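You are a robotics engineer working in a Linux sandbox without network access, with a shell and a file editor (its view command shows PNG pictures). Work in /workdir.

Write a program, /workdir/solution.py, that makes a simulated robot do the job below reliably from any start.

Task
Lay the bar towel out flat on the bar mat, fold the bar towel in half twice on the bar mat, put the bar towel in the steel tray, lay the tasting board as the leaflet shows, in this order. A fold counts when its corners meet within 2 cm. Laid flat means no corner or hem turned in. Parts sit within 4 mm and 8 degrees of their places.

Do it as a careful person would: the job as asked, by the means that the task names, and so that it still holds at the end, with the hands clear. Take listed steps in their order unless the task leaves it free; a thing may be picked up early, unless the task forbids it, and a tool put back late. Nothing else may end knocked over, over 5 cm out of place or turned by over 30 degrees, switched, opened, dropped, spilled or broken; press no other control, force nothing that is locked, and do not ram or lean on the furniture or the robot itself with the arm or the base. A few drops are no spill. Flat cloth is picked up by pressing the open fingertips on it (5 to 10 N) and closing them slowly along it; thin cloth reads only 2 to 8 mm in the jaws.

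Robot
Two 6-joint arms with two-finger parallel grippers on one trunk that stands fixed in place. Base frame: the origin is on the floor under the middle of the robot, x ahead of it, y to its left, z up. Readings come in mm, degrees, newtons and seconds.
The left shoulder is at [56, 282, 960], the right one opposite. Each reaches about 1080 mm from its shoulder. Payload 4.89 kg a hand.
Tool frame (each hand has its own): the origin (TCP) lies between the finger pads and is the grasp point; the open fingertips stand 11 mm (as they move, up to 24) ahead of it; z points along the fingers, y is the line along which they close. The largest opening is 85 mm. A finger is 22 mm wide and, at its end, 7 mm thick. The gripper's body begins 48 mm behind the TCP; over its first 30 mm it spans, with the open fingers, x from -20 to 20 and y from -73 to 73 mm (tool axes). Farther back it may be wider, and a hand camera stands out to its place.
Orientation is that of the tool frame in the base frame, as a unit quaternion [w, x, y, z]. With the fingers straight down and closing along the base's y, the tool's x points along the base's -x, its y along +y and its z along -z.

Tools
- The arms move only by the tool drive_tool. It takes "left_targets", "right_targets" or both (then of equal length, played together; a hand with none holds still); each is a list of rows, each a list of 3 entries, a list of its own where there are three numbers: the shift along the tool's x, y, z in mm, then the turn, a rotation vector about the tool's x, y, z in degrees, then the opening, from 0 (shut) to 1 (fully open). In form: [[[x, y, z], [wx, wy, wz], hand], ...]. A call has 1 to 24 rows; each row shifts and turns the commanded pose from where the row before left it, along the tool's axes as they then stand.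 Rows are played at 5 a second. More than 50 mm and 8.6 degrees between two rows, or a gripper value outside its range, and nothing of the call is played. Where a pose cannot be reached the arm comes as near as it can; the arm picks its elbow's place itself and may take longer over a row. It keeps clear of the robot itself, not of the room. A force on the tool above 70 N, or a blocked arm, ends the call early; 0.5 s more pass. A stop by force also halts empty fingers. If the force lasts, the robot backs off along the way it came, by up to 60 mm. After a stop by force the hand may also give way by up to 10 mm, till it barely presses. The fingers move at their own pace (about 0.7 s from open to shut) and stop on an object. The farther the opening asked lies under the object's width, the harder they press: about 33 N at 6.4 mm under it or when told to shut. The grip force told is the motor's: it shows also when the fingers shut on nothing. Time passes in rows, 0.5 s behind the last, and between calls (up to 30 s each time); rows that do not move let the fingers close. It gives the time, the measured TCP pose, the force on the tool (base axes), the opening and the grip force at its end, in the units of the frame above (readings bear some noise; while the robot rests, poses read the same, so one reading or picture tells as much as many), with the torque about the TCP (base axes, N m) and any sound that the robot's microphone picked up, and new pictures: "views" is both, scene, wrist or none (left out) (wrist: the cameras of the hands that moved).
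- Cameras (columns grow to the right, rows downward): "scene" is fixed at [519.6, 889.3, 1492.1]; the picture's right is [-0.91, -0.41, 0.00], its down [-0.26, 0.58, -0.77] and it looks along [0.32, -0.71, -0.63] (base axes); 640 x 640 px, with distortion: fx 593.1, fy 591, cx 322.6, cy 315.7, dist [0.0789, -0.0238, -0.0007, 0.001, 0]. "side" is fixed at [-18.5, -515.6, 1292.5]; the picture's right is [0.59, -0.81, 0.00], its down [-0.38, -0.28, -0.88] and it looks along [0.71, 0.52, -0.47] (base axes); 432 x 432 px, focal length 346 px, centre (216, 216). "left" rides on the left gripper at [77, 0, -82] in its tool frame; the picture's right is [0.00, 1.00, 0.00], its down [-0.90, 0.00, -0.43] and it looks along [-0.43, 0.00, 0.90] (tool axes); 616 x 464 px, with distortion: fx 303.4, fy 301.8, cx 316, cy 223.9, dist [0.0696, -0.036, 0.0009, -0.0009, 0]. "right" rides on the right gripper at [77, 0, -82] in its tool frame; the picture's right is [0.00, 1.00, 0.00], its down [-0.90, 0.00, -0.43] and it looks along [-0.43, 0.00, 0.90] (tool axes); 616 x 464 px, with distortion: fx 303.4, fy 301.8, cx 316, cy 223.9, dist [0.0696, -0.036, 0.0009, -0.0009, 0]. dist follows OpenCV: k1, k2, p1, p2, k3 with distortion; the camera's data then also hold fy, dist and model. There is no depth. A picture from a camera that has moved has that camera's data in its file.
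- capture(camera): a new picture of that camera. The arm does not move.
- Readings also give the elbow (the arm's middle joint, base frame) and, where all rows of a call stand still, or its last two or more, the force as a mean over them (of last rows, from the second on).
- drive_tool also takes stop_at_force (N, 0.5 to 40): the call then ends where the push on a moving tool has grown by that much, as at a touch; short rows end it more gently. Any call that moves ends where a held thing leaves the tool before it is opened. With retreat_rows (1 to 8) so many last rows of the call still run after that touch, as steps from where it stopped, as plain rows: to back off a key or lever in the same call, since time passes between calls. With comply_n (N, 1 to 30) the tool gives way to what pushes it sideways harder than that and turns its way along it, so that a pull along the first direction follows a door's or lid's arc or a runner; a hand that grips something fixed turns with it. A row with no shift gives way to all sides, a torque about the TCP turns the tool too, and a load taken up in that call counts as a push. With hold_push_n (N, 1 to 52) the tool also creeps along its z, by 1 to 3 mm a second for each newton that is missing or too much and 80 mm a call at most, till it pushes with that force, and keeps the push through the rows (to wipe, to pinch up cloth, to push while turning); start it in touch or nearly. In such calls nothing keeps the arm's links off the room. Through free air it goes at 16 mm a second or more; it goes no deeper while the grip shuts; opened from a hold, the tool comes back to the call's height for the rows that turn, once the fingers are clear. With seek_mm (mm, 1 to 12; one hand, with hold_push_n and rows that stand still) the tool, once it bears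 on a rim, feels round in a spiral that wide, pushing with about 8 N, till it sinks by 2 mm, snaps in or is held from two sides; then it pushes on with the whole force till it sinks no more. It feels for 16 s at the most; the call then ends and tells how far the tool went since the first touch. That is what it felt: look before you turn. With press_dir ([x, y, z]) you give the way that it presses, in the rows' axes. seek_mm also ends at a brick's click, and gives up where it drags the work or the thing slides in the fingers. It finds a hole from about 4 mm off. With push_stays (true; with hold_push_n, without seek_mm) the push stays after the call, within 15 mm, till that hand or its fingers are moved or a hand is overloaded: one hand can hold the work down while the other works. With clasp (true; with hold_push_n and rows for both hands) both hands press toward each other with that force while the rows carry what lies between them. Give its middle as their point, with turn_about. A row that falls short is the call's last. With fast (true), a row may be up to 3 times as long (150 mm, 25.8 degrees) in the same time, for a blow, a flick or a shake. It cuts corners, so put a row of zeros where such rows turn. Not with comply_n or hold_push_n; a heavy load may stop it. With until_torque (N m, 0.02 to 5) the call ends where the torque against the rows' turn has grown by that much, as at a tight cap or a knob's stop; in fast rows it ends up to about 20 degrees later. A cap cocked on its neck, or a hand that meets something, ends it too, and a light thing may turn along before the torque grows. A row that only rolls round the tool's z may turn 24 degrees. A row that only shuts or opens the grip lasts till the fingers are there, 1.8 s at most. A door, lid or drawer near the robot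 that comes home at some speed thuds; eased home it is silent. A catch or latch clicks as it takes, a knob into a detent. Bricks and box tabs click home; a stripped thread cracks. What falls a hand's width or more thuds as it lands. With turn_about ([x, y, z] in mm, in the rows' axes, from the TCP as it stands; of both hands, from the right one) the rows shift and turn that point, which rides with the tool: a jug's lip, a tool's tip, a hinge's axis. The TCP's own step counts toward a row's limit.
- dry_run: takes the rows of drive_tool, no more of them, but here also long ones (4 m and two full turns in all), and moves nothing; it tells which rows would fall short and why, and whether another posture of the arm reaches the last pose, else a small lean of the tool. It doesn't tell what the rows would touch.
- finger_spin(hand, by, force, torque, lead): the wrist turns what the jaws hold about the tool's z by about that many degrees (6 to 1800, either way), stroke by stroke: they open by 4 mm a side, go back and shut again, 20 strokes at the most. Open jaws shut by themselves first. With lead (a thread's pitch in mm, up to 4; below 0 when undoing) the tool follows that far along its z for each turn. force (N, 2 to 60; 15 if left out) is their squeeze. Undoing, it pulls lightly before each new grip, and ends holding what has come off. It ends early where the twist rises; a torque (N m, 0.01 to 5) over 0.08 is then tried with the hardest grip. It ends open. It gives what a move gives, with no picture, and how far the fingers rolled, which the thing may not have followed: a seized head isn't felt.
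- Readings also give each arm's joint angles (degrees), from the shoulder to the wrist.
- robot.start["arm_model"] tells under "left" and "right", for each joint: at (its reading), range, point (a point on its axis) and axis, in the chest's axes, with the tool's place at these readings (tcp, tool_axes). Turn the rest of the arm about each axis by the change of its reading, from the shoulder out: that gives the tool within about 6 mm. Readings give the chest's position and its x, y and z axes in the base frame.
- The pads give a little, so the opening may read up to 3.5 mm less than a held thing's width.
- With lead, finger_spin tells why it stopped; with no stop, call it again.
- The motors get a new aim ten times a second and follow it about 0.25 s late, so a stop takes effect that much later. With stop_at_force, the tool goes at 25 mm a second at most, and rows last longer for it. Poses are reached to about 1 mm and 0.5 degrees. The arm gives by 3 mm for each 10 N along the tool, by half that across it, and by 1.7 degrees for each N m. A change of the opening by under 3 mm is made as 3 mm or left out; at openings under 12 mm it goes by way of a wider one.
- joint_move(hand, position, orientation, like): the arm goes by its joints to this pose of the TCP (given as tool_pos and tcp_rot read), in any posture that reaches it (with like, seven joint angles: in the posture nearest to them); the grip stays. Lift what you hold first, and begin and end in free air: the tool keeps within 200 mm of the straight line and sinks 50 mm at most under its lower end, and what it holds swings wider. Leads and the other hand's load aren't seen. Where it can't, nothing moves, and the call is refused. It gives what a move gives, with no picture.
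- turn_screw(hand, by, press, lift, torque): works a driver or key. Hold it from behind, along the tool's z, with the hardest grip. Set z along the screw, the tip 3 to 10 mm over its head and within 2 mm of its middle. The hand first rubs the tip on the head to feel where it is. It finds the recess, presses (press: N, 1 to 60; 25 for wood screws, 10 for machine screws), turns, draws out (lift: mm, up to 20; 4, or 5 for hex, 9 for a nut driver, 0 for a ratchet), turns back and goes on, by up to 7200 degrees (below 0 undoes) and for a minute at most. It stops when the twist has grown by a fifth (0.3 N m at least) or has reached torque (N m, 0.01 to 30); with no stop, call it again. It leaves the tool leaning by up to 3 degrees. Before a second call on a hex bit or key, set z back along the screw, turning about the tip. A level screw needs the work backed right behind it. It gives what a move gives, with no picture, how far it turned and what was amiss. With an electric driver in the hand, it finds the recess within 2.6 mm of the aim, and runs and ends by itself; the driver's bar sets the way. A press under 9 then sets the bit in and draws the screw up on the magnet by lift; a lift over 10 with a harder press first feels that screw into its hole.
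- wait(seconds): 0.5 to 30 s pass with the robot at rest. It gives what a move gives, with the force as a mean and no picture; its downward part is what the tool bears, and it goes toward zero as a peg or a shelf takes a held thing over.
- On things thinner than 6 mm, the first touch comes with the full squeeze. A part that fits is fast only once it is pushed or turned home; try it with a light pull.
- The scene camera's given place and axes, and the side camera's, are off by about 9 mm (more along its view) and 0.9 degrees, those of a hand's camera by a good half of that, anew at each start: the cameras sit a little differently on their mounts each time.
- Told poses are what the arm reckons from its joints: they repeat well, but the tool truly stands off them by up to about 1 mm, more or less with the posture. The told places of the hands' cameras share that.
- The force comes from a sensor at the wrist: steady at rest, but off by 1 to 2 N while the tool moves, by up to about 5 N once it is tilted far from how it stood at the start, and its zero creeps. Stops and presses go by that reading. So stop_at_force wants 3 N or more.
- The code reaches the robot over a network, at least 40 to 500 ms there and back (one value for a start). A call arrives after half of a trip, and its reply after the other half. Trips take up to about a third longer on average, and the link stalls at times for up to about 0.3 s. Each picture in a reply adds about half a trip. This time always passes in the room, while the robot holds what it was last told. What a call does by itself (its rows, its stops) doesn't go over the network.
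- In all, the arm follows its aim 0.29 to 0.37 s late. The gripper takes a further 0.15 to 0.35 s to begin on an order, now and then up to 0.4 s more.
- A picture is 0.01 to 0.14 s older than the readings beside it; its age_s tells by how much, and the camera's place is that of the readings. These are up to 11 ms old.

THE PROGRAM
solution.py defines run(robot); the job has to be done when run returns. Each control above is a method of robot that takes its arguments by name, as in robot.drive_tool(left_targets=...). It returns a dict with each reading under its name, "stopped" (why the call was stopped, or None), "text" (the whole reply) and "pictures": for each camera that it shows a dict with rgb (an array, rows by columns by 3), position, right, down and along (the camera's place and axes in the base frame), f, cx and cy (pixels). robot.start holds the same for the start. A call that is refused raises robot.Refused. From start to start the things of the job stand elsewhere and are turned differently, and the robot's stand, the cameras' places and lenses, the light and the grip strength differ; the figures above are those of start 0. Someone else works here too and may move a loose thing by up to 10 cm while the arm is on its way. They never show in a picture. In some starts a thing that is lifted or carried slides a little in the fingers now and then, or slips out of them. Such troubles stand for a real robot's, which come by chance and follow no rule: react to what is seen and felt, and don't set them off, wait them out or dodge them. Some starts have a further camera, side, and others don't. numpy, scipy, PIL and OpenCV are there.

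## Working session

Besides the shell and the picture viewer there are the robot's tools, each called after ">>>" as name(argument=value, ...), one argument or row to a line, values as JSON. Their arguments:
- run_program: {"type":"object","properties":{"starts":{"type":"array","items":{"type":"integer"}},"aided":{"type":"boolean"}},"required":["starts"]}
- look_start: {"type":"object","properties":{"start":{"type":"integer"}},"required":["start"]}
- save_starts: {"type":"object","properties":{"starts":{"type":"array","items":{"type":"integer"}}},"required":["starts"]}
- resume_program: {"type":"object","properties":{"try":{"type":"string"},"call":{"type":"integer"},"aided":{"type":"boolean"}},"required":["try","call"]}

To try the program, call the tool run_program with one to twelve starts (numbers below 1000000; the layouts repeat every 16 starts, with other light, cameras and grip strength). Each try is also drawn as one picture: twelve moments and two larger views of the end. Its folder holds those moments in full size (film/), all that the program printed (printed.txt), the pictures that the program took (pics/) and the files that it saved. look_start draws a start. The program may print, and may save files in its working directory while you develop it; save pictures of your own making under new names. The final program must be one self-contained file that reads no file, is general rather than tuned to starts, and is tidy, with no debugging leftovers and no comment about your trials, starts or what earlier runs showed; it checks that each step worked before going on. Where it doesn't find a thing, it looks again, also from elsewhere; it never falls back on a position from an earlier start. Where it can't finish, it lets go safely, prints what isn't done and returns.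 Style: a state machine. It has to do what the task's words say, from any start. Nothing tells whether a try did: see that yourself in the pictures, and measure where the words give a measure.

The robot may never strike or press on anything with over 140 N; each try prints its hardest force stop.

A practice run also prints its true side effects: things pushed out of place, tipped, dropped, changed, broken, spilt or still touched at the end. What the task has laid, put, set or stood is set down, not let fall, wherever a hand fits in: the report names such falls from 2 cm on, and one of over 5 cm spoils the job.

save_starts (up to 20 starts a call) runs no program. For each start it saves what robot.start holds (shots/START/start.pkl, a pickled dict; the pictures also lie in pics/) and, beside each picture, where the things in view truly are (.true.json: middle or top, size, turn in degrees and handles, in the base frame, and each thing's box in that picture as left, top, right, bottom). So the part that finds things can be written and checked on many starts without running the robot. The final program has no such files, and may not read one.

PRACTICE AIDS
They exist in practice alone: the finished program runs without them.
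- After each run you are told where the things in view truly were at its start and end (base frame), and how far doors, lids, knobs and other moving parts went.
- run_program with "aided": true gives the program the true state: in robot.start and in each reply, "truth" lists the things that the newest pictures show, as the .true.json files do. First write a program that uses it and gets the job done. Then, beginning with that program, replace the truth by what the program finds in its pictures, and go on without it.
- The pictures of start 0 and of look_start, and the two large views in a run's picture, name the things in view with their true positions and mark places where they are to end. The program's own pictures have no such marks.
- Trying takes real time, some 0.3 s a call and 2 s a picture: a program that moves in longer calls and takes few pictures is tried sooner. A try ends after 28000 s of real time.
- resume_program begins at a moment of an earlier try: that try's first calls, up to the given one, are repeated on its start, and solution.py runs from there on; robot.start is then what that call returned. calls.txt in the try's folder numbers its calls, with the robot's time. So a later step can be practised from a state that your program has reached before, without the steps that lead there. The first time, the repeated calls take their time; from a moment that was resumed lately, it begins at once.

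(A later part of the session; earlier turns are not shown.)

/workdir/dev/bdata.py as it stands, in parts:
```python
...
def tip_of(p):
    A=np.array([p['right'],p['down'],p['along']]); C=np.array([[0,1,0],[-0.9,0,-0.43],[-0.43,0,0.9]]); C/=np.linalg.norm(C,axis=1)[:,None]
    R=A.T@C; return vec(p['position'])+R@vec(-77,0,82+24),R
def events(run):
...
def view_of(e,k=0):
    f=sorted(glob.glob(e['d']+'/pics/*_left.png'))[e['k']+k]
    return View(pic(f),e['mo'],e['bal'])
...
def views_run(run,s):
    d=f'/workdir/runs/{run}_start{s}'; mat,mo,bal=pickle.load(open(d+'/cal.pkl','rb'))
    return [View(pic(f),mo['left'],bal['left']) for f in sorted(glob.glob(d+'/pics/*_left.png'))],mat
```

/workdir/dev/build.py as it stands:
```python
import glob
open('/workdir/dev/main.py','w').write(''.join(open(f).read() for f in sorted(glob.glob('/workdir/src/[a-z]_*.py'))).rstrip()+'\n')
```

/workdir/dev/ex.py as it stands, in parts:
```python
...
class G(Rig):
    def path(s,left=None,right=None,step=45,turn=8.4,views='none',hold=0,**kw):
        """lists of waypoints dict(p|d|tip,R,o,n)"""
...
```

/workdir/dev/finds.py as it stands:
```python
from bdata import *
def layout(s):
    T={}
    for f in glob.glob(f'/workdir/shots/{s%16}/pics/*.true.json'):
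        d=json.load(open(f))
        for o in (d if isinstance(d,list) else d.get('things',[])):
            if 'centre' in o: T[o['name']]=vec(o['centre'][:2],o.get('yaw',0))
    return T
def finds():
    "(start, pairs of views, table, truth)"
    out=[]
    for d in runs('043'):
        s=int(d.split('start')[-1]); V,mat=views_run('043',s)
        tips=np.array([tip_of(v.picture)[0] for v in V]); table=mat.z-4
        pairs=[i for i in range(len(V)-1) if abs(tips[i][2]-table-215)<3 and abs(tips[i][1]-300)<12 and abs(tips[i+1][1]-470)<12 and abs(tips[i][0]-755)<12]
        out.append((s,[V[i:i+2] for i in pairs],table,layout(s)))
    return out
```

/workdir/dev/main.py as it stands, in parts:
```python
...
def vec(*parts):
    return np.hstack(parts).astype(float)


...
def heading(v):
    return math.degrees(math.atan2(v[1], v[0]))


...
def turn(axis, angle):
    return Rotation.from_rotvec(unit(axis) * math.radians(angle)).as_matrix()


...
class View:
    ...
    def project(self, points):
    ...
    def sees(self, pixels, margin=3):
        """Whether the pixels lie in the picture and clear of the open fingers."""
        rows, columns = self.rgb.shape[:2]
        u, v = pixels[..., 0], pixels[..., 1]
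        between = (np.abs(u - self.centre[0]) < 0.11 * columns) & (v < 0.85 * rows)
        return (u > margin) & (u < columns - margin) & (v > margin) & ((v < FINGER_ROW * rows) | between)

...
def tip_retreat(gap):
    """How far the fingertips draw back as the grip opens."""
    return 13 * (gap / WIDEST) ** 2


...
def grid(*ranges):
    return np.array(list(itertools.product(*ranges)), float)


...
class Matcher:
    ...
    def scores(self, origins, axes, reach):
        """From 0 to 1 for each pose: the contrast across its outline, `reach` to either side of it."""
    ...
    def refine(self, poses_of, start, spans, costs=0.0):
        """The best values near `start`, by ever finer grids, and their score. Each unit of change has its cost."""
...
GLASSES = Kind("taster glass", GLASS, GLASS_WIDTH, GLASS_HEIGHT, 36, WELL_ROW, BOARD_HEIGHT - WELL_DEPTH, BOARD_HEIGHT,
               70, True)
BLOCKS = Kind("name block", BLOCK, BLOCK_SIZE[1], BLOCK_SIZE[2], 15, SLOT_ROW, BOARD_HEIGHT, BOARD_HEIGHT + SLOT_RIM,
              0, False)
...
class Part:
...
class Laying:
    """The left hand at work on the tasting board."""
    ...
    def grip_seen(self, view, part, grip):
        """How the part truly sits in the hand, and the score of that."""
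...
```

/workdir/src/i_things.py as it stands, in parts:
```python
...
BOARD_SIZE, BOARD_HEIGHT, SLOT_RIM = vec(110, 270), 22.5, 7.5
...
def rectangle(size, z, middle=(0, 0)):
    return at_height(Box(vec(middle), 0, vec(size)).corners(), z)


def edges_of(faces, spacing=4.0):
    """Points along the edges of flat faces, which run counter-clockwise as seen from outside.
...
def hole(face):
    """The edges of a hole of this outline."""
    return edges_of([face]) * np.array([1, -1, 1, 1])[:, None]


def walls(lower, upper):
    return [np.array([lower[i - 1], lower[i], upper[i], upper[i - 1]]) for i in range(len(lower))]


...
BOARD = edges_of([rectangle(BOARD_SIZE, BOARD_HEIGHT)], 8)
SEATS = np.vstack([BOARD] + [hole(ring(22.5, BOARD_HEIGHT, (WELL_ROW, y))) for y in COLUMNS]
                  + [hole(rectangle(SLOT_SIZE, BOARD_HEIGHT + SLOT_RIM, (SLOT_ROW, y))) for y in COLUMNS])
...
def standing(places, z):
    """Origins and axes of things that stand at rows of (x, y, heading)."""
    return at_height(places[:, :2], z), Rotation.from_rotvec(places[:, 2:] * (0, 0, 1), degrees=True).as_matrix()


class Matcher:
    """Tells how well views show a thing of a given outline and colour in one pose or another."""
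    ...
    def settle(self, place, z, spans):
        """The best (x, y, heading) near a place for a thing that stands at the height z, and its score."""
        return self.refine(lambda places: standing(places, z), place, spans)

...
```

View /workdir/view/m.png

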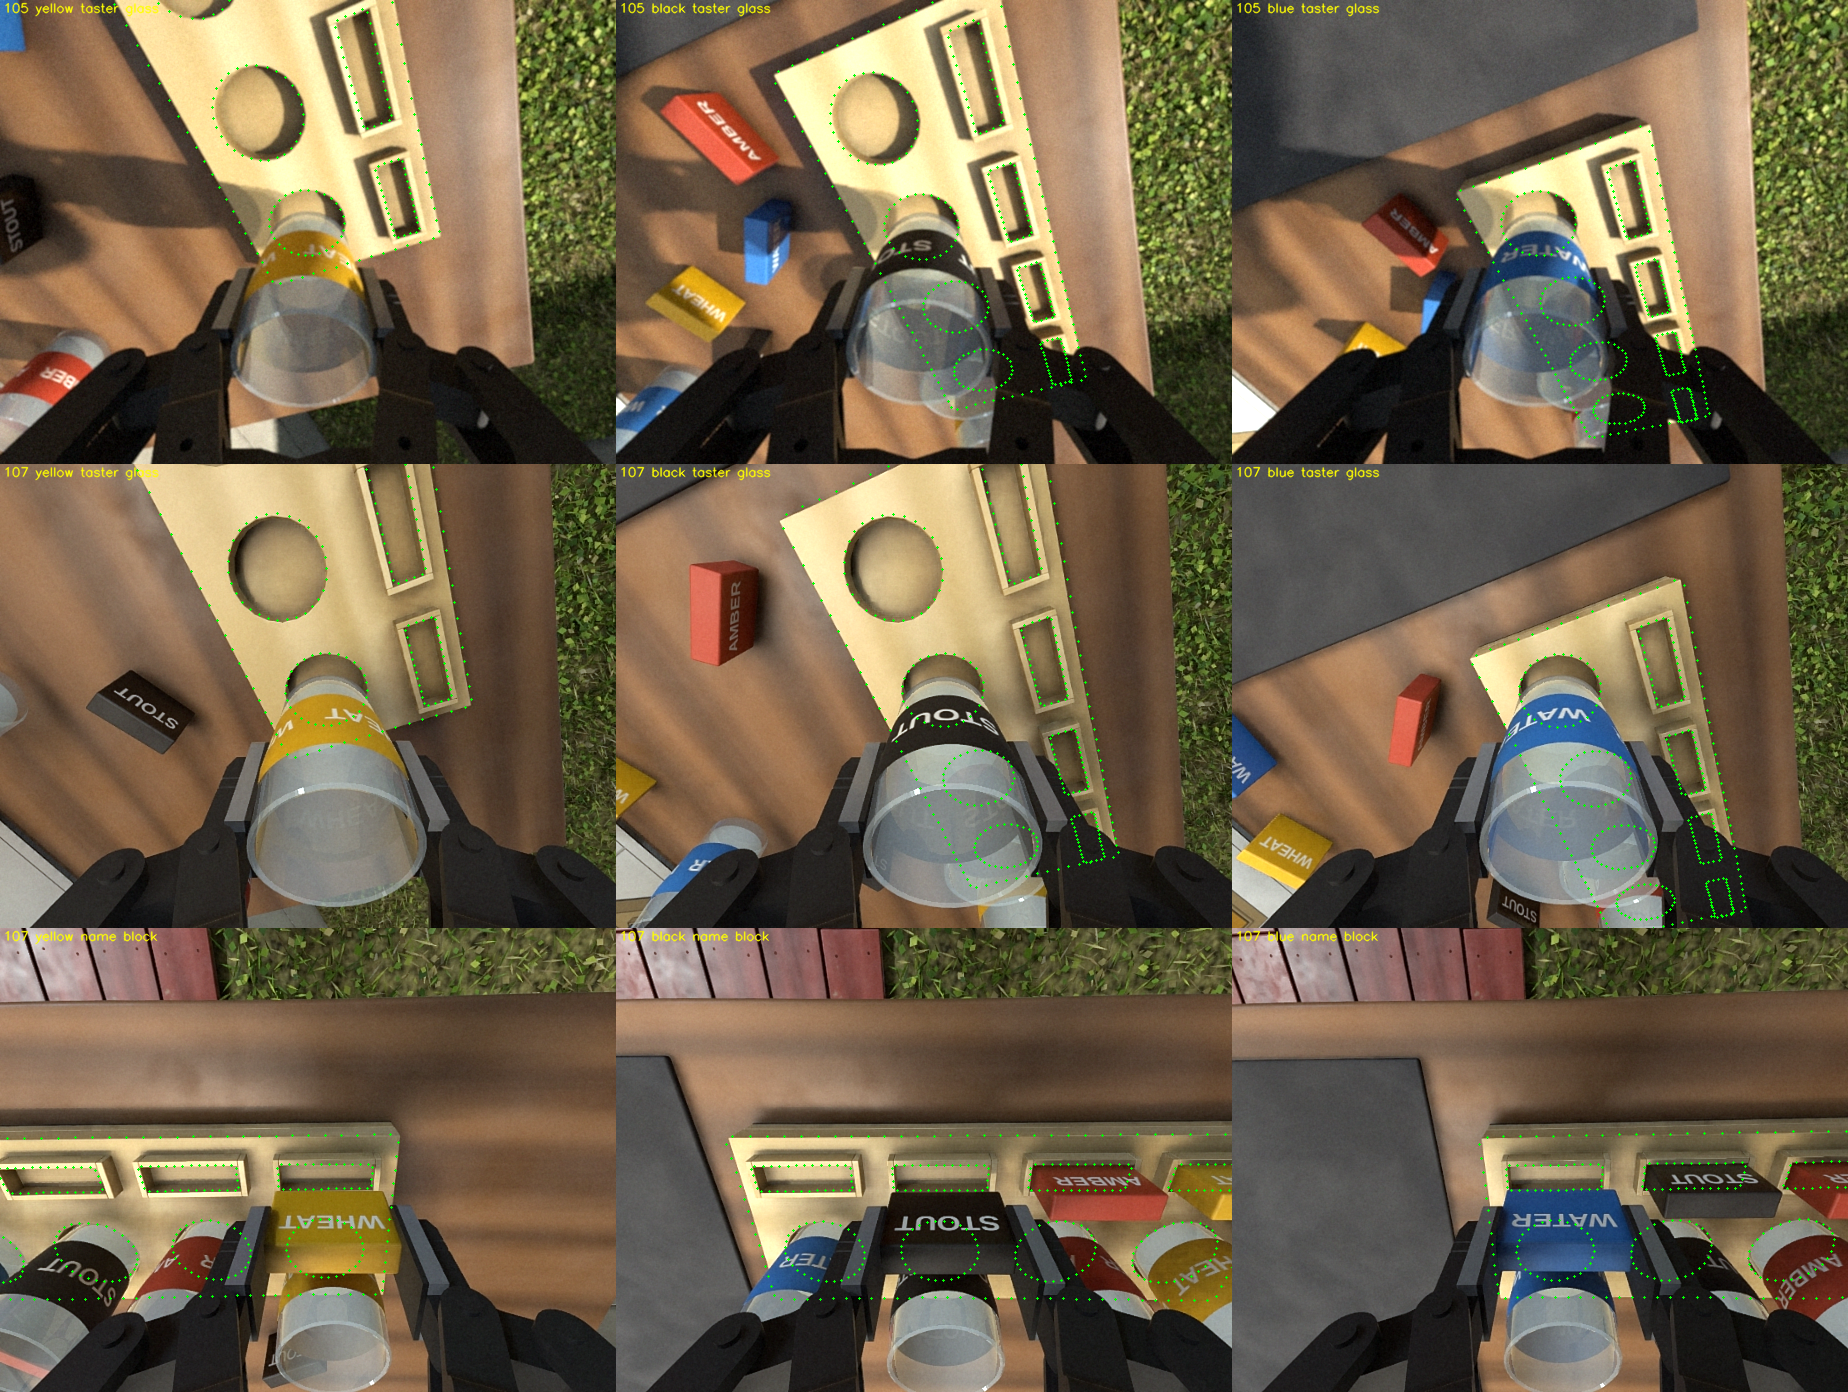

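```bash
cd /workdir; python3 - <<'EOF'
p='src/i_things.py'; s=open(p).read()
s=s.replace('''SEATS = np.vstack([BOARD] + [hole(''','''BOARD_SIDES = edges_of(walls(rectangle(BOARD_SIZE, 0), rectangle(BOARD_SIZE, BOARD_HEIGHT)), 8)
SEATS = np.vstack([BOARD, BOARD_SIDES[BOARD_SIDES[:, 0, 2] == 0]]
                  + [hole(''')
open(p,'w').write(s)
EOF
python3 dev/build.py
cat > /tmp/t5.py <<'EOF'
import sys; sys.path.insert(0,'/workdir/dev')
from finds import *
import types
E=[e for e in events('043') if e['what']=='hover']
res={}
for e in E:
    v=view_of(e); kind=GLASSES if 'glass' in e['name'] else BLOCKS; col=e['name'].split()[0]
    tip,axes=e['tip'],e['axes']; c,yaw,tilt=e['true']; foot=vec(c)-(0,0,kind.height/2)
    true=axes.T@(foot-tip)
    nominal=vec(0,0,kind.grip-tip_retreat(kind.width))
    w=Laying.__new__(Laying); w.arms=types.SimpleNamespace(tip=lambda h:tip,axes=lambda h:axes); w.table=e['table']
    up=turn((0,0,1),heading(axes[:,1])-90)
    origin=axes.T@vec(0,0,-nominal[2])
    g,sc=w.grip_seen(v,Part(kind,col,None,0),(origin,axes.T@up))
    err=axes@(g[0]+g[1]@vec(0,0,kind.height/2))+tip-c
    place=vec(705,370,0); o,A=standing(place[None],e['table']); px_=v.project(o[0]+SEATS[:,0]@A[0].T)
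    vis=v.sees(px_)&(px_[:,1]<255)
    p,s1=Matcher([v],SEATS[vis],'bright').settle(place,e['table'],(5,5,2))
    p2,s2=Matcher([v],SEATS[vis],'bright').settle(place+(14,-12,0),e['table'],(5,5,2))
    print(e['start'],e['name'][:14].ljust(14),'slid',(true-origin).round(1),'err',(axes.T@err).round(1),f'{sc:.2f} tilt {tilt} {np.degrees(np.arccos((axes@g[1])[2,2])):.1f} | board',p,f'{s1:.2f} wrong {s2:.2f}')
EOF
python3 /tmp/t5.py; grep -h "!!" runs/043_start*/log.txt | cut -c1-230 | sed 's/!! [0-9]*//' | sort | uniq -c | sort -rn | head -30
```

```text
96 yellow taster  slid [-0.4 -0.3  0.2] err [ 0.7  1.6 -0.2] 0.84 tilt 1 1.2 | board [704.1 370.6   0.2] 0.97 wrong 0.24
96 red taster gla slid [-1.8 -0.5  0.4] err [ 1.1  2.  -0.4] 0.84 tilt 0 0.4 | board [703.8 370.6   0.1] 0.96 wrong 0.24
96 black taster g slid [-0.4 -0.6 -1. ] err [0.  2.7 0.7] 0.84 tilt 0 nan | board [703.  371.1   0.4] 0.97 wrong 0.20
96 blue taster gl slid [-1.3 -0.8 -0.5] err [0.6 2.5 0.5] 0.87 tilt 0 0.9 | board [703.  371.1   0.4] 0.91 wrong 0.15
96 yellow name bl slid [-0.8  0.2 -0.1] err [2.4 1.6 0.1] 0.87 tilt 0 0.1 | board [703.9 371.9   0.4] 0.93 wrong 0.40
96 red name block slid [0.1 0.1 0.5] err [1.4 1.2 0.2] 0.85 tilt 0 0.9 | board [704.1 371.1   0.3] 0.72 wrong 0.39
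96 black name blo slid [-2.3 -0.4  0.3] err [2.1 1.3 0.7] 0.62 tilt 0 4.1 | board [703.8 370.9   0.2] 0.68 wrong 0.37
96 blue name bloc slid [-1.4 -0.4  0.7] err [ 1.7  2.  -0.7] 0.83 tilt 0 1.0 | board [703.3 371.6   0.2] 0.76 wrong 0.24
98 yellow taster  slid [ 1.5 -0.3 -0.5] err [ 0.9  0.1 -1.5] 0.84 tilt 0 nan | board [705.3 370.5   0. ] 0.93 wrong 0.13
98 red taster gla slid [ 0.8 -0.4 -0.8] err [-0.4  1.   0.8] 0.85 tilt 1 0.8 | board [705.3 370.8  -0.1] 0.92 wrong 0.26
98 blue taster gl slid [ 2.8 -0.1 -0.2] err [ 1.3  0.5 -3.2] 0.88 tilt 1 nan | board [704.8 371.1   0.3] 0.87 wrong 0.26
99 yellow taster  slid [-0.9 -0.8 -0.3] err [ 2.4  2.8 -2.6] 0.81 tilt 0 0.9 | board [703.4 371.1   0.1] 0.95 wrong 0.21
99 red taster gla slid [-1.1 -0.8  0.7] err [ 1.4  2.7 -1. ] 0.79 tilt 1 0.9 | board [703.3 371.2   0. ] 0.95 wrong 0.21
99 black taster g slid [-0.9 -0.  -0.7] err [ 5.1  1.8 -9.1] 0.94 tilt 1 2.1 | board [703.1 371.2   0.1] 0.97 wrong 0.21
99 blue taster gl slid [-117.2   40.3  108.1] err [ 112.3  -43.7 -108.1] 0.16 tilt 88 nan | board [703.6 371.4  -0.1] 0.64 wrong 0.15
100 yellow taster  slid [-1.3  0.5 -8.1] err [-0.2  0.8  1.9] 0.93 tilt 0 1.7 | board [704.7 370.9  -0.4] 0.98 wrong 0.20
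100 red taster gla slid [-1.2  0.3 -0.7] err [0.6 0.2 0.7] 0.87 tilt 1 1.4 | board [705.3 370.9  -0.5] 0.96 wrong 0.21
100 black taster g slid [-0.3  0.   0.4] err [ 0.6  1.2 -1. ] 0.77 tilt 0 1.0 | board [705.5 370.9  -0.4] 0.97 wrong 0.25
100 blue taster gl slid [-0.3  0.6  1.1] err [ 0.5  0.4 -1.1] 0.87 tilt 0 1.0 | board [705.8 370.8  -0.3] 0.90 wrong 0.16
100 yellow name bl slid [-0.4 -0.1  1.1] err [0.5 0.9 1. ] 0.84 tilt 0 0.2 | board [704.4 370.8  -0.3] 0.88 wrong 0.43
100 red name block slid [-0.  -0.2  1.1] err [0.2 0.9 0.5] 0.86 tilt 0 nan | board [705.  370.9  -0.4] 0.66 wrong 0.42
100 black name blo slid [-0.9 -0.   3.2] err [-0.9  0.9  1.4] 0.54 tilt 0 0.3 | board [705.3 369.4  -0.4] 0.82 wrong 0.33
100 blue name bloc slid [1.7 0.3 1.1] err [ 0.1 -0.1  0.7] 0.87 tilt 0 nan | board [705.6 369.2  -0.3] 0.75 wrong 0.50
101 yellow taster  slid [ 0.9  0.7 -1. ] err [ 2.  -1.2 -1.6] 0.77 tilt 1 0.8 | board [705.8 369.4   0.1] 0.97 wrong 0.24
101 red taster gla slid [ 0.5 -0.1  0.1] err [ 2.8 -0.6 -3. ] 0.86 tilt 0 nan | board [705.5 369.2  -0.1] 0.94 wrong 0.22
101 black taster g slid [ 0.7  0.2 -0.2] err [ 1.3 -0.3  0.2] 0.82 tilt 0 0.4 | board [705.3 370.   -0.5] 0.98 wrong 0.23
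101 blue taster gl slid [1.  0.4 0.6] err [ 2.5 -1.  -2.3] 0.86 tilt 0 nan | board [704.7 370.5  -0.4] 0.90 wrong 0.25
101 yellow name bl slid [ 1.6 -0.7 -0.5] err [-0.6 -0.1  0.1] 0.86 tilt 0 nan | board [708.3 370.6   0.1] 0.80 wrong 0.47
101 red name block slid [ 1.2 -0.6 -0.1] err [-0.9 -0.1  0.1] 0.85 tilt 0 nan | board [708.3 370.5   0.1] 0.66 wrong 0.44
101 black name blo slid [ 0.9 -0.4 -0.5] err [ 2.1 -0.3  0.1] 0.86 tilt 0 16.1 | board [708.1 370.6   0. ] 0.70 wrong 0.40
101 blue name bloc slid [2.1 0.1 0.1] err [-0.1 -0.8 -0.7] 0.85 tilt 0 0.9 | board [708.1 370.8   0. ] 0.74 wrong 0.36
102 yellow taster  slid [-1.3 -0.5 -1. ] err [ 2.3  1.1 -2.3] 0.82 tilt 0 nan | board [704.2 370.5   0.1] 0.95 wrong 0.25
102 red taster gla slid [-0.8  0.2  0.3] err [ 2.3  0.6 -1.5] 0.79 tilt 0 0.8 | board [703.6 372.5   0.4] 0.95 wrong 0.24
102 black taster g slid [-1.5 -0.5 -0.5] err [1.4 1.7 0.5] 0.79 tilt 1 nan | board [703.9 372.2   0.3] 0.95 wrong 0.19
102 blue taster gl slid [-0.6 -0.8 -0.6] err [ 1.3  1.1 -0.5] 0.85 tilt 1 nan | board [703.8 372.7   0.5] 0.87 wrong 0.12
102 yellow name bl slid [-0.1  0.7 -0. ] err [1.6 0.9 0.2] 0.88 tilt 0 0.5 | board [704.8 372.8   0.4] 0.90 wrong 0.39
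102 red name block slid [ 0.1  0.6 -0.4] err [0.8 1.  0.9] 0.85 tilt 0 nan | board [704.8 372.7   0.3] 0.74 wrong 0.29
102 black name blo slid [-1.2  0.8 -0.1] err [6.7 2.6 0.9] 0.57 tilt 0 1.8 | board [704.8 373.6   0.1] 0.70 wrong 0.33
102 blue name bloc slid [-1.   0.1 -0.4] err [1.7 1.5 0.3] 0.83 tilt 0 1.0 | board [704.7 373.    0.1] 0.74 wrong 0.33
103 yellow taster  slid [ 1.8 -0.4 -0.3] err [ 1.1  0.1 -2. ] 0.82 tilt 0 nan | board [705.5 370.8   0.1] 0.95 wrong 0.09
103 red taster gla slid [ 2.1 -0.9  0.1] err [ 0.6  0.8 -1.5] 0.81 tilt 0 1.2 | board [701.9 370.    0.6] 0.93 wrong 0.11
103 blue taster gl slid [ 2.2 -0.1 -0. ] err [ 1.6 -0.2 -3.4] 0.84 tilt 1 0.6 | board [702.  370.6   0.8] 0.89 wrong 0.31
104 yellow taster  slid [-0.7 -0.7  0.8] err [ 2.2  1.1 -2.5] 0.83 tilt 0 nan | board [704.5 370.5   0. ] 0.97 wrong 0.25
104 red taster gla slid [-1.  -0.5 -0.3] err [ 1.6  0.7 -0.8] 0.84 tilt 0 0.3 | board [704.7 370.6   0.1] 0.97 wrong 0.26
104 black taster g slid [-0.6 -0.7 -0.5] err [ 2.5  0.5 -2.5] 0.77 tilt 1 nan | board [704.7 370.5   0. ] 0.96 wrong 0.24
104 blue taster gl slid [ 0.1 -0.5  1. ] err [ 1.3  0.8 -1.6] 0.88 tilt 1 1.0 | board [704.5 370.8   0.1] 0.90 wrong 0.26
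104 yellow name bl slid [ 0.4  0.  -0. ] err [1.1 1.5 0. ] 0.84 tilt 0 nan | board [704.7 371.2   0.2] 0.95 wrong 0.39
104 red name block slid [-0.9  0.2 -0.4] err [1.  0.9 0.4] 0.85 tilt 0 0.8 | board [704.5 370.6   0.1] 0.73 wrong 0.46
104 black name blo slid [-1.6  0.4 -1.1] err [1.9 1.4 0.2] 0.60 tilt 0 2.1 | board [704.5 371.2   0. ] 0.72 wrong 0.37
104 blue name bloc slid [ 0.1 -0.2 -0.2] err [1.7 1.3 0.1] 0.85 tilt 0 0.7 | board [704.4 370.9  -0.1] 0.84 wrong 0.42
105 yellow taster  slid [ 0.4  0.2 -0.6] err [ 2.   0.8 -2.6] 0.79 tilt 0 nan | board [704.1 370.5  -0.2] 0.91 wrong 0.26
105 red taster gla slid [-1.4  0.4 -0.7] err [ 1.8  0.7 -0.8] 0.79 tilt 0 nan | board [704.1 370.6  -0.3] 0.92 wrong 0.28
105 black taster g slid [-0.1  0.1 -0.7] err [0.5 0.8 1. ] 0.78 tilt 0 1.5 | board [704.5 370.5  -0.2] 0.92 wrong 0.26
105 blue taster gl slid [-0.8  0.6 -0.3] err [ 1.4  0.6 -0.5] 0.84 tilt 0 0.7 | board [704.5 370.8  -0.2] 0.85 wrong 0.31
106 yellow taster  slid [ 0.3 -0.4 -1.6] err [2.4 0.2 1. ] 0.79 tilt 1 nan | board [704.7 369.1  -0.1] 0.95 wrong 0.25
106 red taster gla slid [0.7 0.4 0.2] err [ 1.5 -0.8 -0.2] 0.81 tilt 0 0.8 | board [704.8 369.1   0.1] 0.96 wrong 0.23
106 black taster g slid [-0.5 -0.5 -1. ] err [2.6 0.  0.7] 0.80 tilt 0 1.0 | board [705.3 369.1  -0.2] 0.97 wrong 0.21
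106 blue taster gl slid [ 0.   0.4 -0.3] err [ 2.4 -0.3 -0.9] 0.84 tilt 0 nan | board [704.5 369.4   0.2] 0.89 wrong 0.27
106 yellow name bl slid [ 1.   0.1 -0.2] err [-0.1 -0.2  0.2] 0.83 tilt 0 nan | board [705.8 369.7   0.1] 0.88 wrong 0.37
106 red name block slid [ 1.2  0.5 -0.1] err [-0.2 -0.3  0.1] 0.85 tilt 0 0.5 | board [705.3 369.5   0.1] 0.67 wrong 0.41
106 black name blo slid [ 0.3 -0.2 -0.4] err [ 3.7 -0.   0.6] 0.82 tilt 0 16.4 | board [705.5 369.5   0.1] 0.64 wrong 0.35
106 blue name bloc slid [ 1.  -0.1 -0.7] err [0.6 0.  0.4] 0.87 tilt 0 1.3 | board [705.3 370.    0.1] 0.73 wrong 0.43
107 yellow taster  slid [ 1.9 -0.  -0.7] err [ 0.6 -0.4  0.4] 0.83 tilt 0 0.7 | board [705.3 370.5  -0.2] 0.97 wrong 0.06
107 red taster gla slid [ 0.5 -0.2 -0.5] err [ 1.  -0.2  0.5] 0.87 tilt 0 nan | board [705.5 370.6   0.1] 0.99 wrong 0.05
107 black taster g slid [1.  0.4 0.1] err [ 2.3 -1.  -4.3] 0.92 tilt 0 0.9 | board [705.9 370.6  -0.2] 0.98 wrong 0.21
107 blue taster gl slid [ 1.1 -0.5  0.6] err [ 0.5 -0.  -0.6] 0.88 tilt 0 nan | board [705.3 371.1   0.2] 0.89 wrong 0.26
107 yellow name bl slid [ 0.3 -0.5 -0.3] err [0.1 1.3 0.3] 0.79 tilt 0 nan | board [706.1 370.9   0.1] 0.80 wrong 0.50
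107 red name block slid [ 1.3 -0.5  0.8] err [-0.9  1.4 -0.6] 0.78 tilt 0 0.4 | board [706.1 370.6   0.1] 0.65 wrong 0.44
107 black name blo slid [0.4 0.2 0.2] err [  5.9   0.6 -11.4] 0.78 tilt 0 0.0 | board [705.9 371.2   0.1] 0.70 wrong 0.43
107 blue name bloc slid [1.  0.2 0.3] err [ 0.2  0.7 -0.1] 0.83 tilt 0 nan | board [705.8 371.1   0.2] 0.73 wrong 0.38
      1     the left tool went since the first touch: [3.5, -2.1, -1.0]
      1     the left tool went since the first touch: [2.6, 0.6, -7.3] | stopped in row 10 (left hand): it sank and bears again, or is held from two sides; the commanded pose is now the measured one
      1     the left tool went since the first touch: [2.2, 0.5, -7.9] | stopped in row 10 (left hand): it sank and bears again, or is held from two sides; the commanded pose is now the measured one
      1     the left tool went since the first touch: [2.1, 0.5, -7.6] | stopped in row 10 (left hand): it sank and bears again, or is held from two sides; the commanded pose is now the measured one
      1     the left tool went since the first touch: [2.0, 1.0, -8.0] | stopped in row 10 (left hand): it sank and bears again, or is held from two sides; the commanded pose is now the measured one
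      1     the left tool went since the first touch: [1.9, 1.6, -7.8] | stopped in row 10 (left hand): it sank and bears again, or is held from two sides; the commanded pose is now the measured one
      1     the left tool went since the first touch: [1.9, -0.3, -7.4] | stopped in row 10 (left hand): it sank and bears again, or is held from two sides; the commanded pose is now the measured one
      1     the left tool went since the first touch: [1.8, 0.7, -7.6] | stopped in row 10 (left hand): it sank and bears again, or is held from two sides; the commanded pose is now the measured one
      1     the left tool went since the first touch: [1.7, 1.1, -7.8] | stopped in row 10 (left hand): it sank and bears again, or is held from two sides; the commanded pose is now the measured one
      1     the left tool went since the first touch: [1.6, 1.3, -7.8] | stopped in row 10 (left hand): it sank and bears again, or is held from two sides; the commanded pose is now the measured one
      1     the left tool went since the first touch: [1.6, 1.1, -7.1] | stopped in row 10 (left hand): it sank and bears again, or is held from two sides; the commanded pose is now the measured one
      1     the left tool went since the first touch: [1.6, -1.1, -7.5] | stopped in row 10 (left hand): it sank and bears again, or is held from two sides; the commanded pose is now the measured one
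      1     the left tool went since the first touch: [1.4, 0.9, -7.0] | stopped in row 10 (left hand): it sank and bears again, or is held from two sides; the commanded pose is now the measured one
      1     the left tool went since the first touch: [1.3, 0.8, -7.5] | stopped in row 10 (left hand): it sank and bears again, or is held from two sides; the commanded pose is now the measured one
      1     the left tool went since the first touch: [1.1, -0.6, -7.4] | stopped in row 10 (left hand): it sank and bears again, or is held from two sides; the commanded pose is now the measured one
      1     the left tool went since the first touch: [1.0, -0.2, -7.8] | stopped in row 10 (left hand): it sank and bears again, or is held from two sides; the commanded pose is now the measured one
      1     the left tool went since the first touch: [0.9, 1.7, -0.2]
      1     the left tool went since the first touch: [0.6, 0.4, -8.1] | stopped in row 10 (left hand): it sank and bears again, or is held from two sides; the commanded pose is now the measured one
      1     the left tool went since the first touch: [0.6, -0.2, -7.3] | stopped in row 10 (left hand): it sank and bears again, or is held from two sides; the commanded pose is now the measured one
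      1     the left tool went since the first touch: [0.5, 1.0, -7.7] | stopped in row 10 (left hand): it sank and bears again, or is held from two sides; the commanded pose is now the measured one
      1     the left tool went since the first touch: [0.4, -0.4, -7.9] | stopped in row 10 (left hand): it sank and bears again, or is held from two sides; the commanded pose is now the measured one
      1     the left tool went since the first touch: [0.2, -0.1, -7.7] | stopped in row 10 (left hand): it sank and bears again, or is held from two sides; the commanded pose is now the measured one
      1     the left tool went since the first touch: [0.1, -2.2, -5.1]
      1     the left tool went since the first touch: [0.0, -0.4, -7.7] | stopped in row 10 (left hand): it sank and bears again, or is held from two sides; the commanded pose is now the measured one
      1     the left tool went since the first touch: [-4.1, -1.3, -0.2]
      1     the left tool went since the first touch: [-2.9, -0.5, -5.5]
      1     the left tool went since the first touch: [-1.9, -1.0, -6.5] | stopped in row 10 (left hand): it sank and bears again, or is held from two sides; the commanded pose is now the measured one
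      1     the left tool went since the first touch: [-1.6, -3.4, -5.2] | stopped in row 10 (left hand): it sank and bears again, or is held from two sides; the commanded pose is now the measured one
      1     the left tool went since the first touch: [-0.4, -3.3, -7.9] | stopped in row 10 (left hand): it sank and bears again, or is held from two sides; the commanded pose is now the measured one
      1     stopped in row 9 (left hand): the held thing left the tool; the commanded pose is now the measured one/tmp/t5.py:20: RuntimeWarning: invalid value encountered in arccos
  print(e['start'],e['name'][:14].ljust(14),'slid',(true-origin).round(1),'err',(axes.T@err).round(1),f'{sc:.2f} tilt {tilt} {np.degrees(np.arccos((axes@g[1])[2,2])):.1f} | board',p,f'{s1:.2f} wrong {s2:.2f}')
```

```bash
cd /workdir; cat > /tmp/t6.py <<'EOF'
import sys; sys.path.insert(0,'/workdir/dev')
from finds import *
E=[e for e in events('043') if e['what']=='hover']
for e in E:
    v=view_of(e); kind=GLASSES if 'glass' in e['name'] else BLOCKS; col=e['name'].split()[0]
    tip,axes=e['tip'],e['axes']; c,yaw,tilt=e['true']; foot=vec(c)-(0,0,kind.height/2)
    true=axes.T@(foot-tip); origin=axes.T@vec(0,0,-(kind.grip-tip_retreat(kind.width))); grip=(origin,axes.T@turn((0,0,1),heading(axes[:,1])-90))
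    def poses_of(changes):
        tilts = Rotation.from_rotvec(changes[:, 3:] * (0, 1, 0), degrees=True).as_matrix()
        return tip + (changes[:, :3] + tilts @ grip[0]) @ axes.T, axes @ tilts @ grip[1]
    m=Matcher([v],kind.edges,col); out=[]
    for spans in ((3,3,0,0),(8,3,10,0),(8,3,10,12)):
        ch,sc=m.refine(poses_of,np.zeros(4),spans); s1=m.scores(*poses_of(ch[None]),0.8)[0]
        out.append(f"{ch.round(1)} {sc:.2f} {s1:.2f}")
    if col=='black' or e['start'] in (98,100,101): print(e['start'],e['name'][:12].ljust(12),(true-origin).round(1),' | '.join(out))
EOF
python3 /tmp/t6.py; python3 - <<'EOF'
import sys; sys.path.insert(0,'/workdir/dev')
from finds import *
V,mat=views_run('043',107)
k=[i for i,v in enumerate(V) if abs(tip_of(v.picture)[0][2]-950)<4]
grid([np.clip(V[i].rgb*1.2,0,255).astype('uint8')[::-1,::-1] for i in k[:2]],2,scale=1.5)
EOF
```

```text
96 black taster [-0.4 -0.6 -1. ] [-0.5  2.2  0.   0. ] 0.84 0.83 | [ 1.5  2.4 -4.4  0. ] 0.87 0.90 | [ 1.5  2.4 -4.7 -0.9] 0.87 0.91
96 black name b [-2.3 -0.4  0.3] [-0.4  1.   0.   0. ] 0.60 0.51 | [  7.9   0.3 -14.4   0. ] 0.70 0.60 | [  8.1   0.3 -14.7  -1.1] 0.69 0.61
98 yellow taste [ 1.5 -0.3 -0.5] [ 1.3 -0.3  0.   0. ] 0.84 0.83 | [ 3.4  0.1 -5.3  0. ] 0.85 0.88 | [-0.6 -0.6  5.9  3.4] 0.75 0.70
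98 red taster g [ 0.8 -0.4 -0.8] [0.1 0.6 0.  0. ] 0.85 0.85 | [ 1.1  0.5 -3.1  0. ] 0.84 0.87 | [-0.1  0.6  1.6  1.5] 0.80 0.82
98 blue taster  [ 2.8 -0.1 -0.2] [2.2 0.4 0.  0. ] 0.87 0.84 | [ 4.4  0.4 -4.1  0. ] 0.88 0.91 | [ 4.2  0.3 -4.8 -0.9] 0.88 0.92
99 black taster [-0.9 -0.  -0.7] [-0.5  1.8  0.   0. ] 0.76 0.78 | [ 4.5  1.8 -9.7  0. ] 0.95 0.83 | [ 0.2  1.8 -1.1  0.4] 0.79 0.78
100 yellow taste [-1.3  0.5 -8.1] [-2.4  1.2  0.   0. ] 0.54 0.33 | [  1.1   1.  -11.7   0. ] 0.94 0.94 | [  1.1   1.  -11.9  -0.8] 0.93 0.94
100 red taster g [-1.2  0.3 -0.7] [-0.6  0.6  0.   0. ] 0.87 0.93 | [ 0.9  0.4 -3.8  0. ] 0.89 0.94 | [ 0.8  0.4 -3.8 -0.9] 0.88 0.94
100 black taster [-0.3  0.   0.4] [-0.1  1.   0.   0. ] 0.74 0.88 | [ 3.8  0.8 -7.   0. ] 0.99 0.87 | [ 3.4  0.8 -7.5 -3. ] 0.98 0.92
100 blue taster  [-0.3  0.6  1.1] [0.3 0.9 0.  0. ] 0.87 0.92 | [ 2.8  0.9 -5.3  0. ] 0.91 0.89 | [ 3.   0.8 -6.6 -1.3] 0.90 0.89
100 yellow name  [-0.4 -0.1  1.1] [1.5 0.7 0.  0. ] 0.85 0.76 | [-0.4  0.8  2.8  0. ] 0.84 0.82 | [ 0.   0.8  2.2 -2.1] 0.84 0.82
100 red name blo [-0.  -0.2  1.1] [1.3 1.3 0.  0. ] 0.84 0.76 | [-0.2  0.8  2.   0. ] 0.86 0.85 | [ 3.8 -0.7 -3.  -6.9] 0.75 0.74
100 black name b [-0.9 -0.   3.2] [0.8 2.1 0.  0. ] 0.49 0.49 | [  7.6   0.4 -11.7   0. ] 0.66 0.59 | [ 10.1  -0.9 -14.7  -3.6] 0.75 0.60
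100 blue name bl [1.7 0.3 1.1] [2.9 0.1 0.  0. ] 0.84 0.76 | [1.5 0.2 2.  0. ] 0.87 0.83 | [ 2.9  0.1 -0.3 -3.6] 0.87 0.81
101 yellow taste [ 0.9  0.7 -1. ] [ 1.5 -0.4  0.   0. ] 0.79 0.75 | [-0.8 -2.   2.8  0. ] 0.73 0.61 | [ 4.2 -0.2 -7.2 -1.1] 0.77 0.88
101 red taster g [ 0.5 -0.1  0.1] [ 1.8 -0.8  0.   0. ] 0.85 0.80 | [ 4.9 -0.1 -6.1  0. ] 0.81 0.87 | [ 1.9 -0.8  0.3  0.6] 0.86 0.80
101 black taster [ 0.7  0.2 -0.2] [ 2.  -0.2  0.   0. ] 0.82 0.77 | [ 4.4 -0.9 -4.7  0. ] 0.86 0.77 | [  7.4  -0.5 -12.8  -3. ] 0.91 0.90
101 blue taster  [1.  0.4 0.6] [ 2.4 -0.2  0.   0. ] 0.87 0.81 | [ 4.5 -0.4 -4.5  0. ] 0.87 0.88 | [ 3.5 -0.4 -0.9  0.8] 0.88 0.83
101 yellow name  [ 1.6 -0.7 -0.5] [ 0.8 -0.8  0.   0. ] 0.87 0.82 | [ 1.4 -0.8 -0.9  0. ] 0.86 0.84 | [ 2.5 -0.9 -2.2 -3.4] 0.87 0.77
101 red name blo [ 1.2 -0.6 -0.1] [ 0.3 -0.7  0.   0. ] 0.85 0.85 | [ 0.5 -0.7 -0.5  0. ] 0.85 0.85 | [ 1.2 -0.7 -1.6 -3.4] 0.87 0.84
101 black name b [ 0.9 -0.4 -0.5] [-0.8 -1.   0.   0. ] 0.44 0.49 | [  7.5   0.1 -14.1   0. ] 0.72 0.67 | [  1.1  -0.6   0.8 -19.5] 0.88 0.74
101 blue name bl [2.1 0.1 0.1] [ 1.4 -0.8  0.   0. ] 0.85 0.77 | [ 1.9 -0.7 -0.8  0. ] 0.85 0.78 | [ 2.9 -0.7 -2.8 -4.7] 0.86 0.81
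102 black taster [-1.5 -0.5 -0.5] [-0.1  1.1  0.   0. ] 0.79 0.75 | [ 4.8  1.1 -9.5  0. ] 0.89 0.84 | [  5.    1.1 -12.2  -3.2] 0.93 0.89
102 black name b [-1.2  0.8 -0.1] [0.1 1.7 0.  0. ] 0.52 0.55 | [  9.8   1.7 -17.2   0. ] 0.68 0.62 | [  0.6   1.6   4.5 -22.5] 0.76 0.73
104 black taster [-0.6 -0.7 -0.5] [0.6 0.5 0.  0. ] 0.71 0.74 | [0.1 0.3 0.6 0. ] 0.70 0.74 | [-0.5 -0.1  2.8  1.5] 0.75 0.74
104 black name b [-1.6  0.4 -1.1] [-0.8  1.3  0.   0. ] 0.52 0.59 | [  6.5   0.9 -12.3   0. ] 0.72 0.74 | [  8.2   0.7 -14.8  -3.4] 0.75 0.74
105 black taster [-0.1  0.1 -0.7] [0.4 0.9 0.  0. ] 0.75 0.77 | [ 2.1  1.3 -3.3  0. ] 0.82 0.77 | [ 4.8  1.  -9.7 -2.2] 0.88 0.81
106 black taster [-0.5 -0.5 -1. ] [ 1.6 -0.6  0.   0. ] 0.78 0.80 | [  6.6   0.3 -10.6   0. ] 0.88 0.87 | [ 1.5 -0.6  1.6  1.7] 0.78 0.79
106 black name b [ 0.3 -0.2 -0.4] [ 0.1 -0.3  0.   0. ] 0.40 0.50 | [ 3.2 -2.   4.4  0. ] 0.54 0.44 | [  0.9  -0.4   4.7 -22.3] 0.78 0.76
107 black taster [1.  0.4 0.1] [1.1 0.1 0.  0. ] 0.86 0.85 | [ 4.2 -0.4 -6.2  0. ] 0.94 0.93 | [  6.5  -0.3 -12.2  -3.8] 0.93 0.94
107 black name b [0.4 0.2 0.2] [ 0.2 -0.8  0.   0. ] 0.60 0.55 | [  7.6   0.1 -13.3   0. ] 0.76 0.62 | [  2.6   1.   -0.6 -17.2] 0.85 0.74
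```

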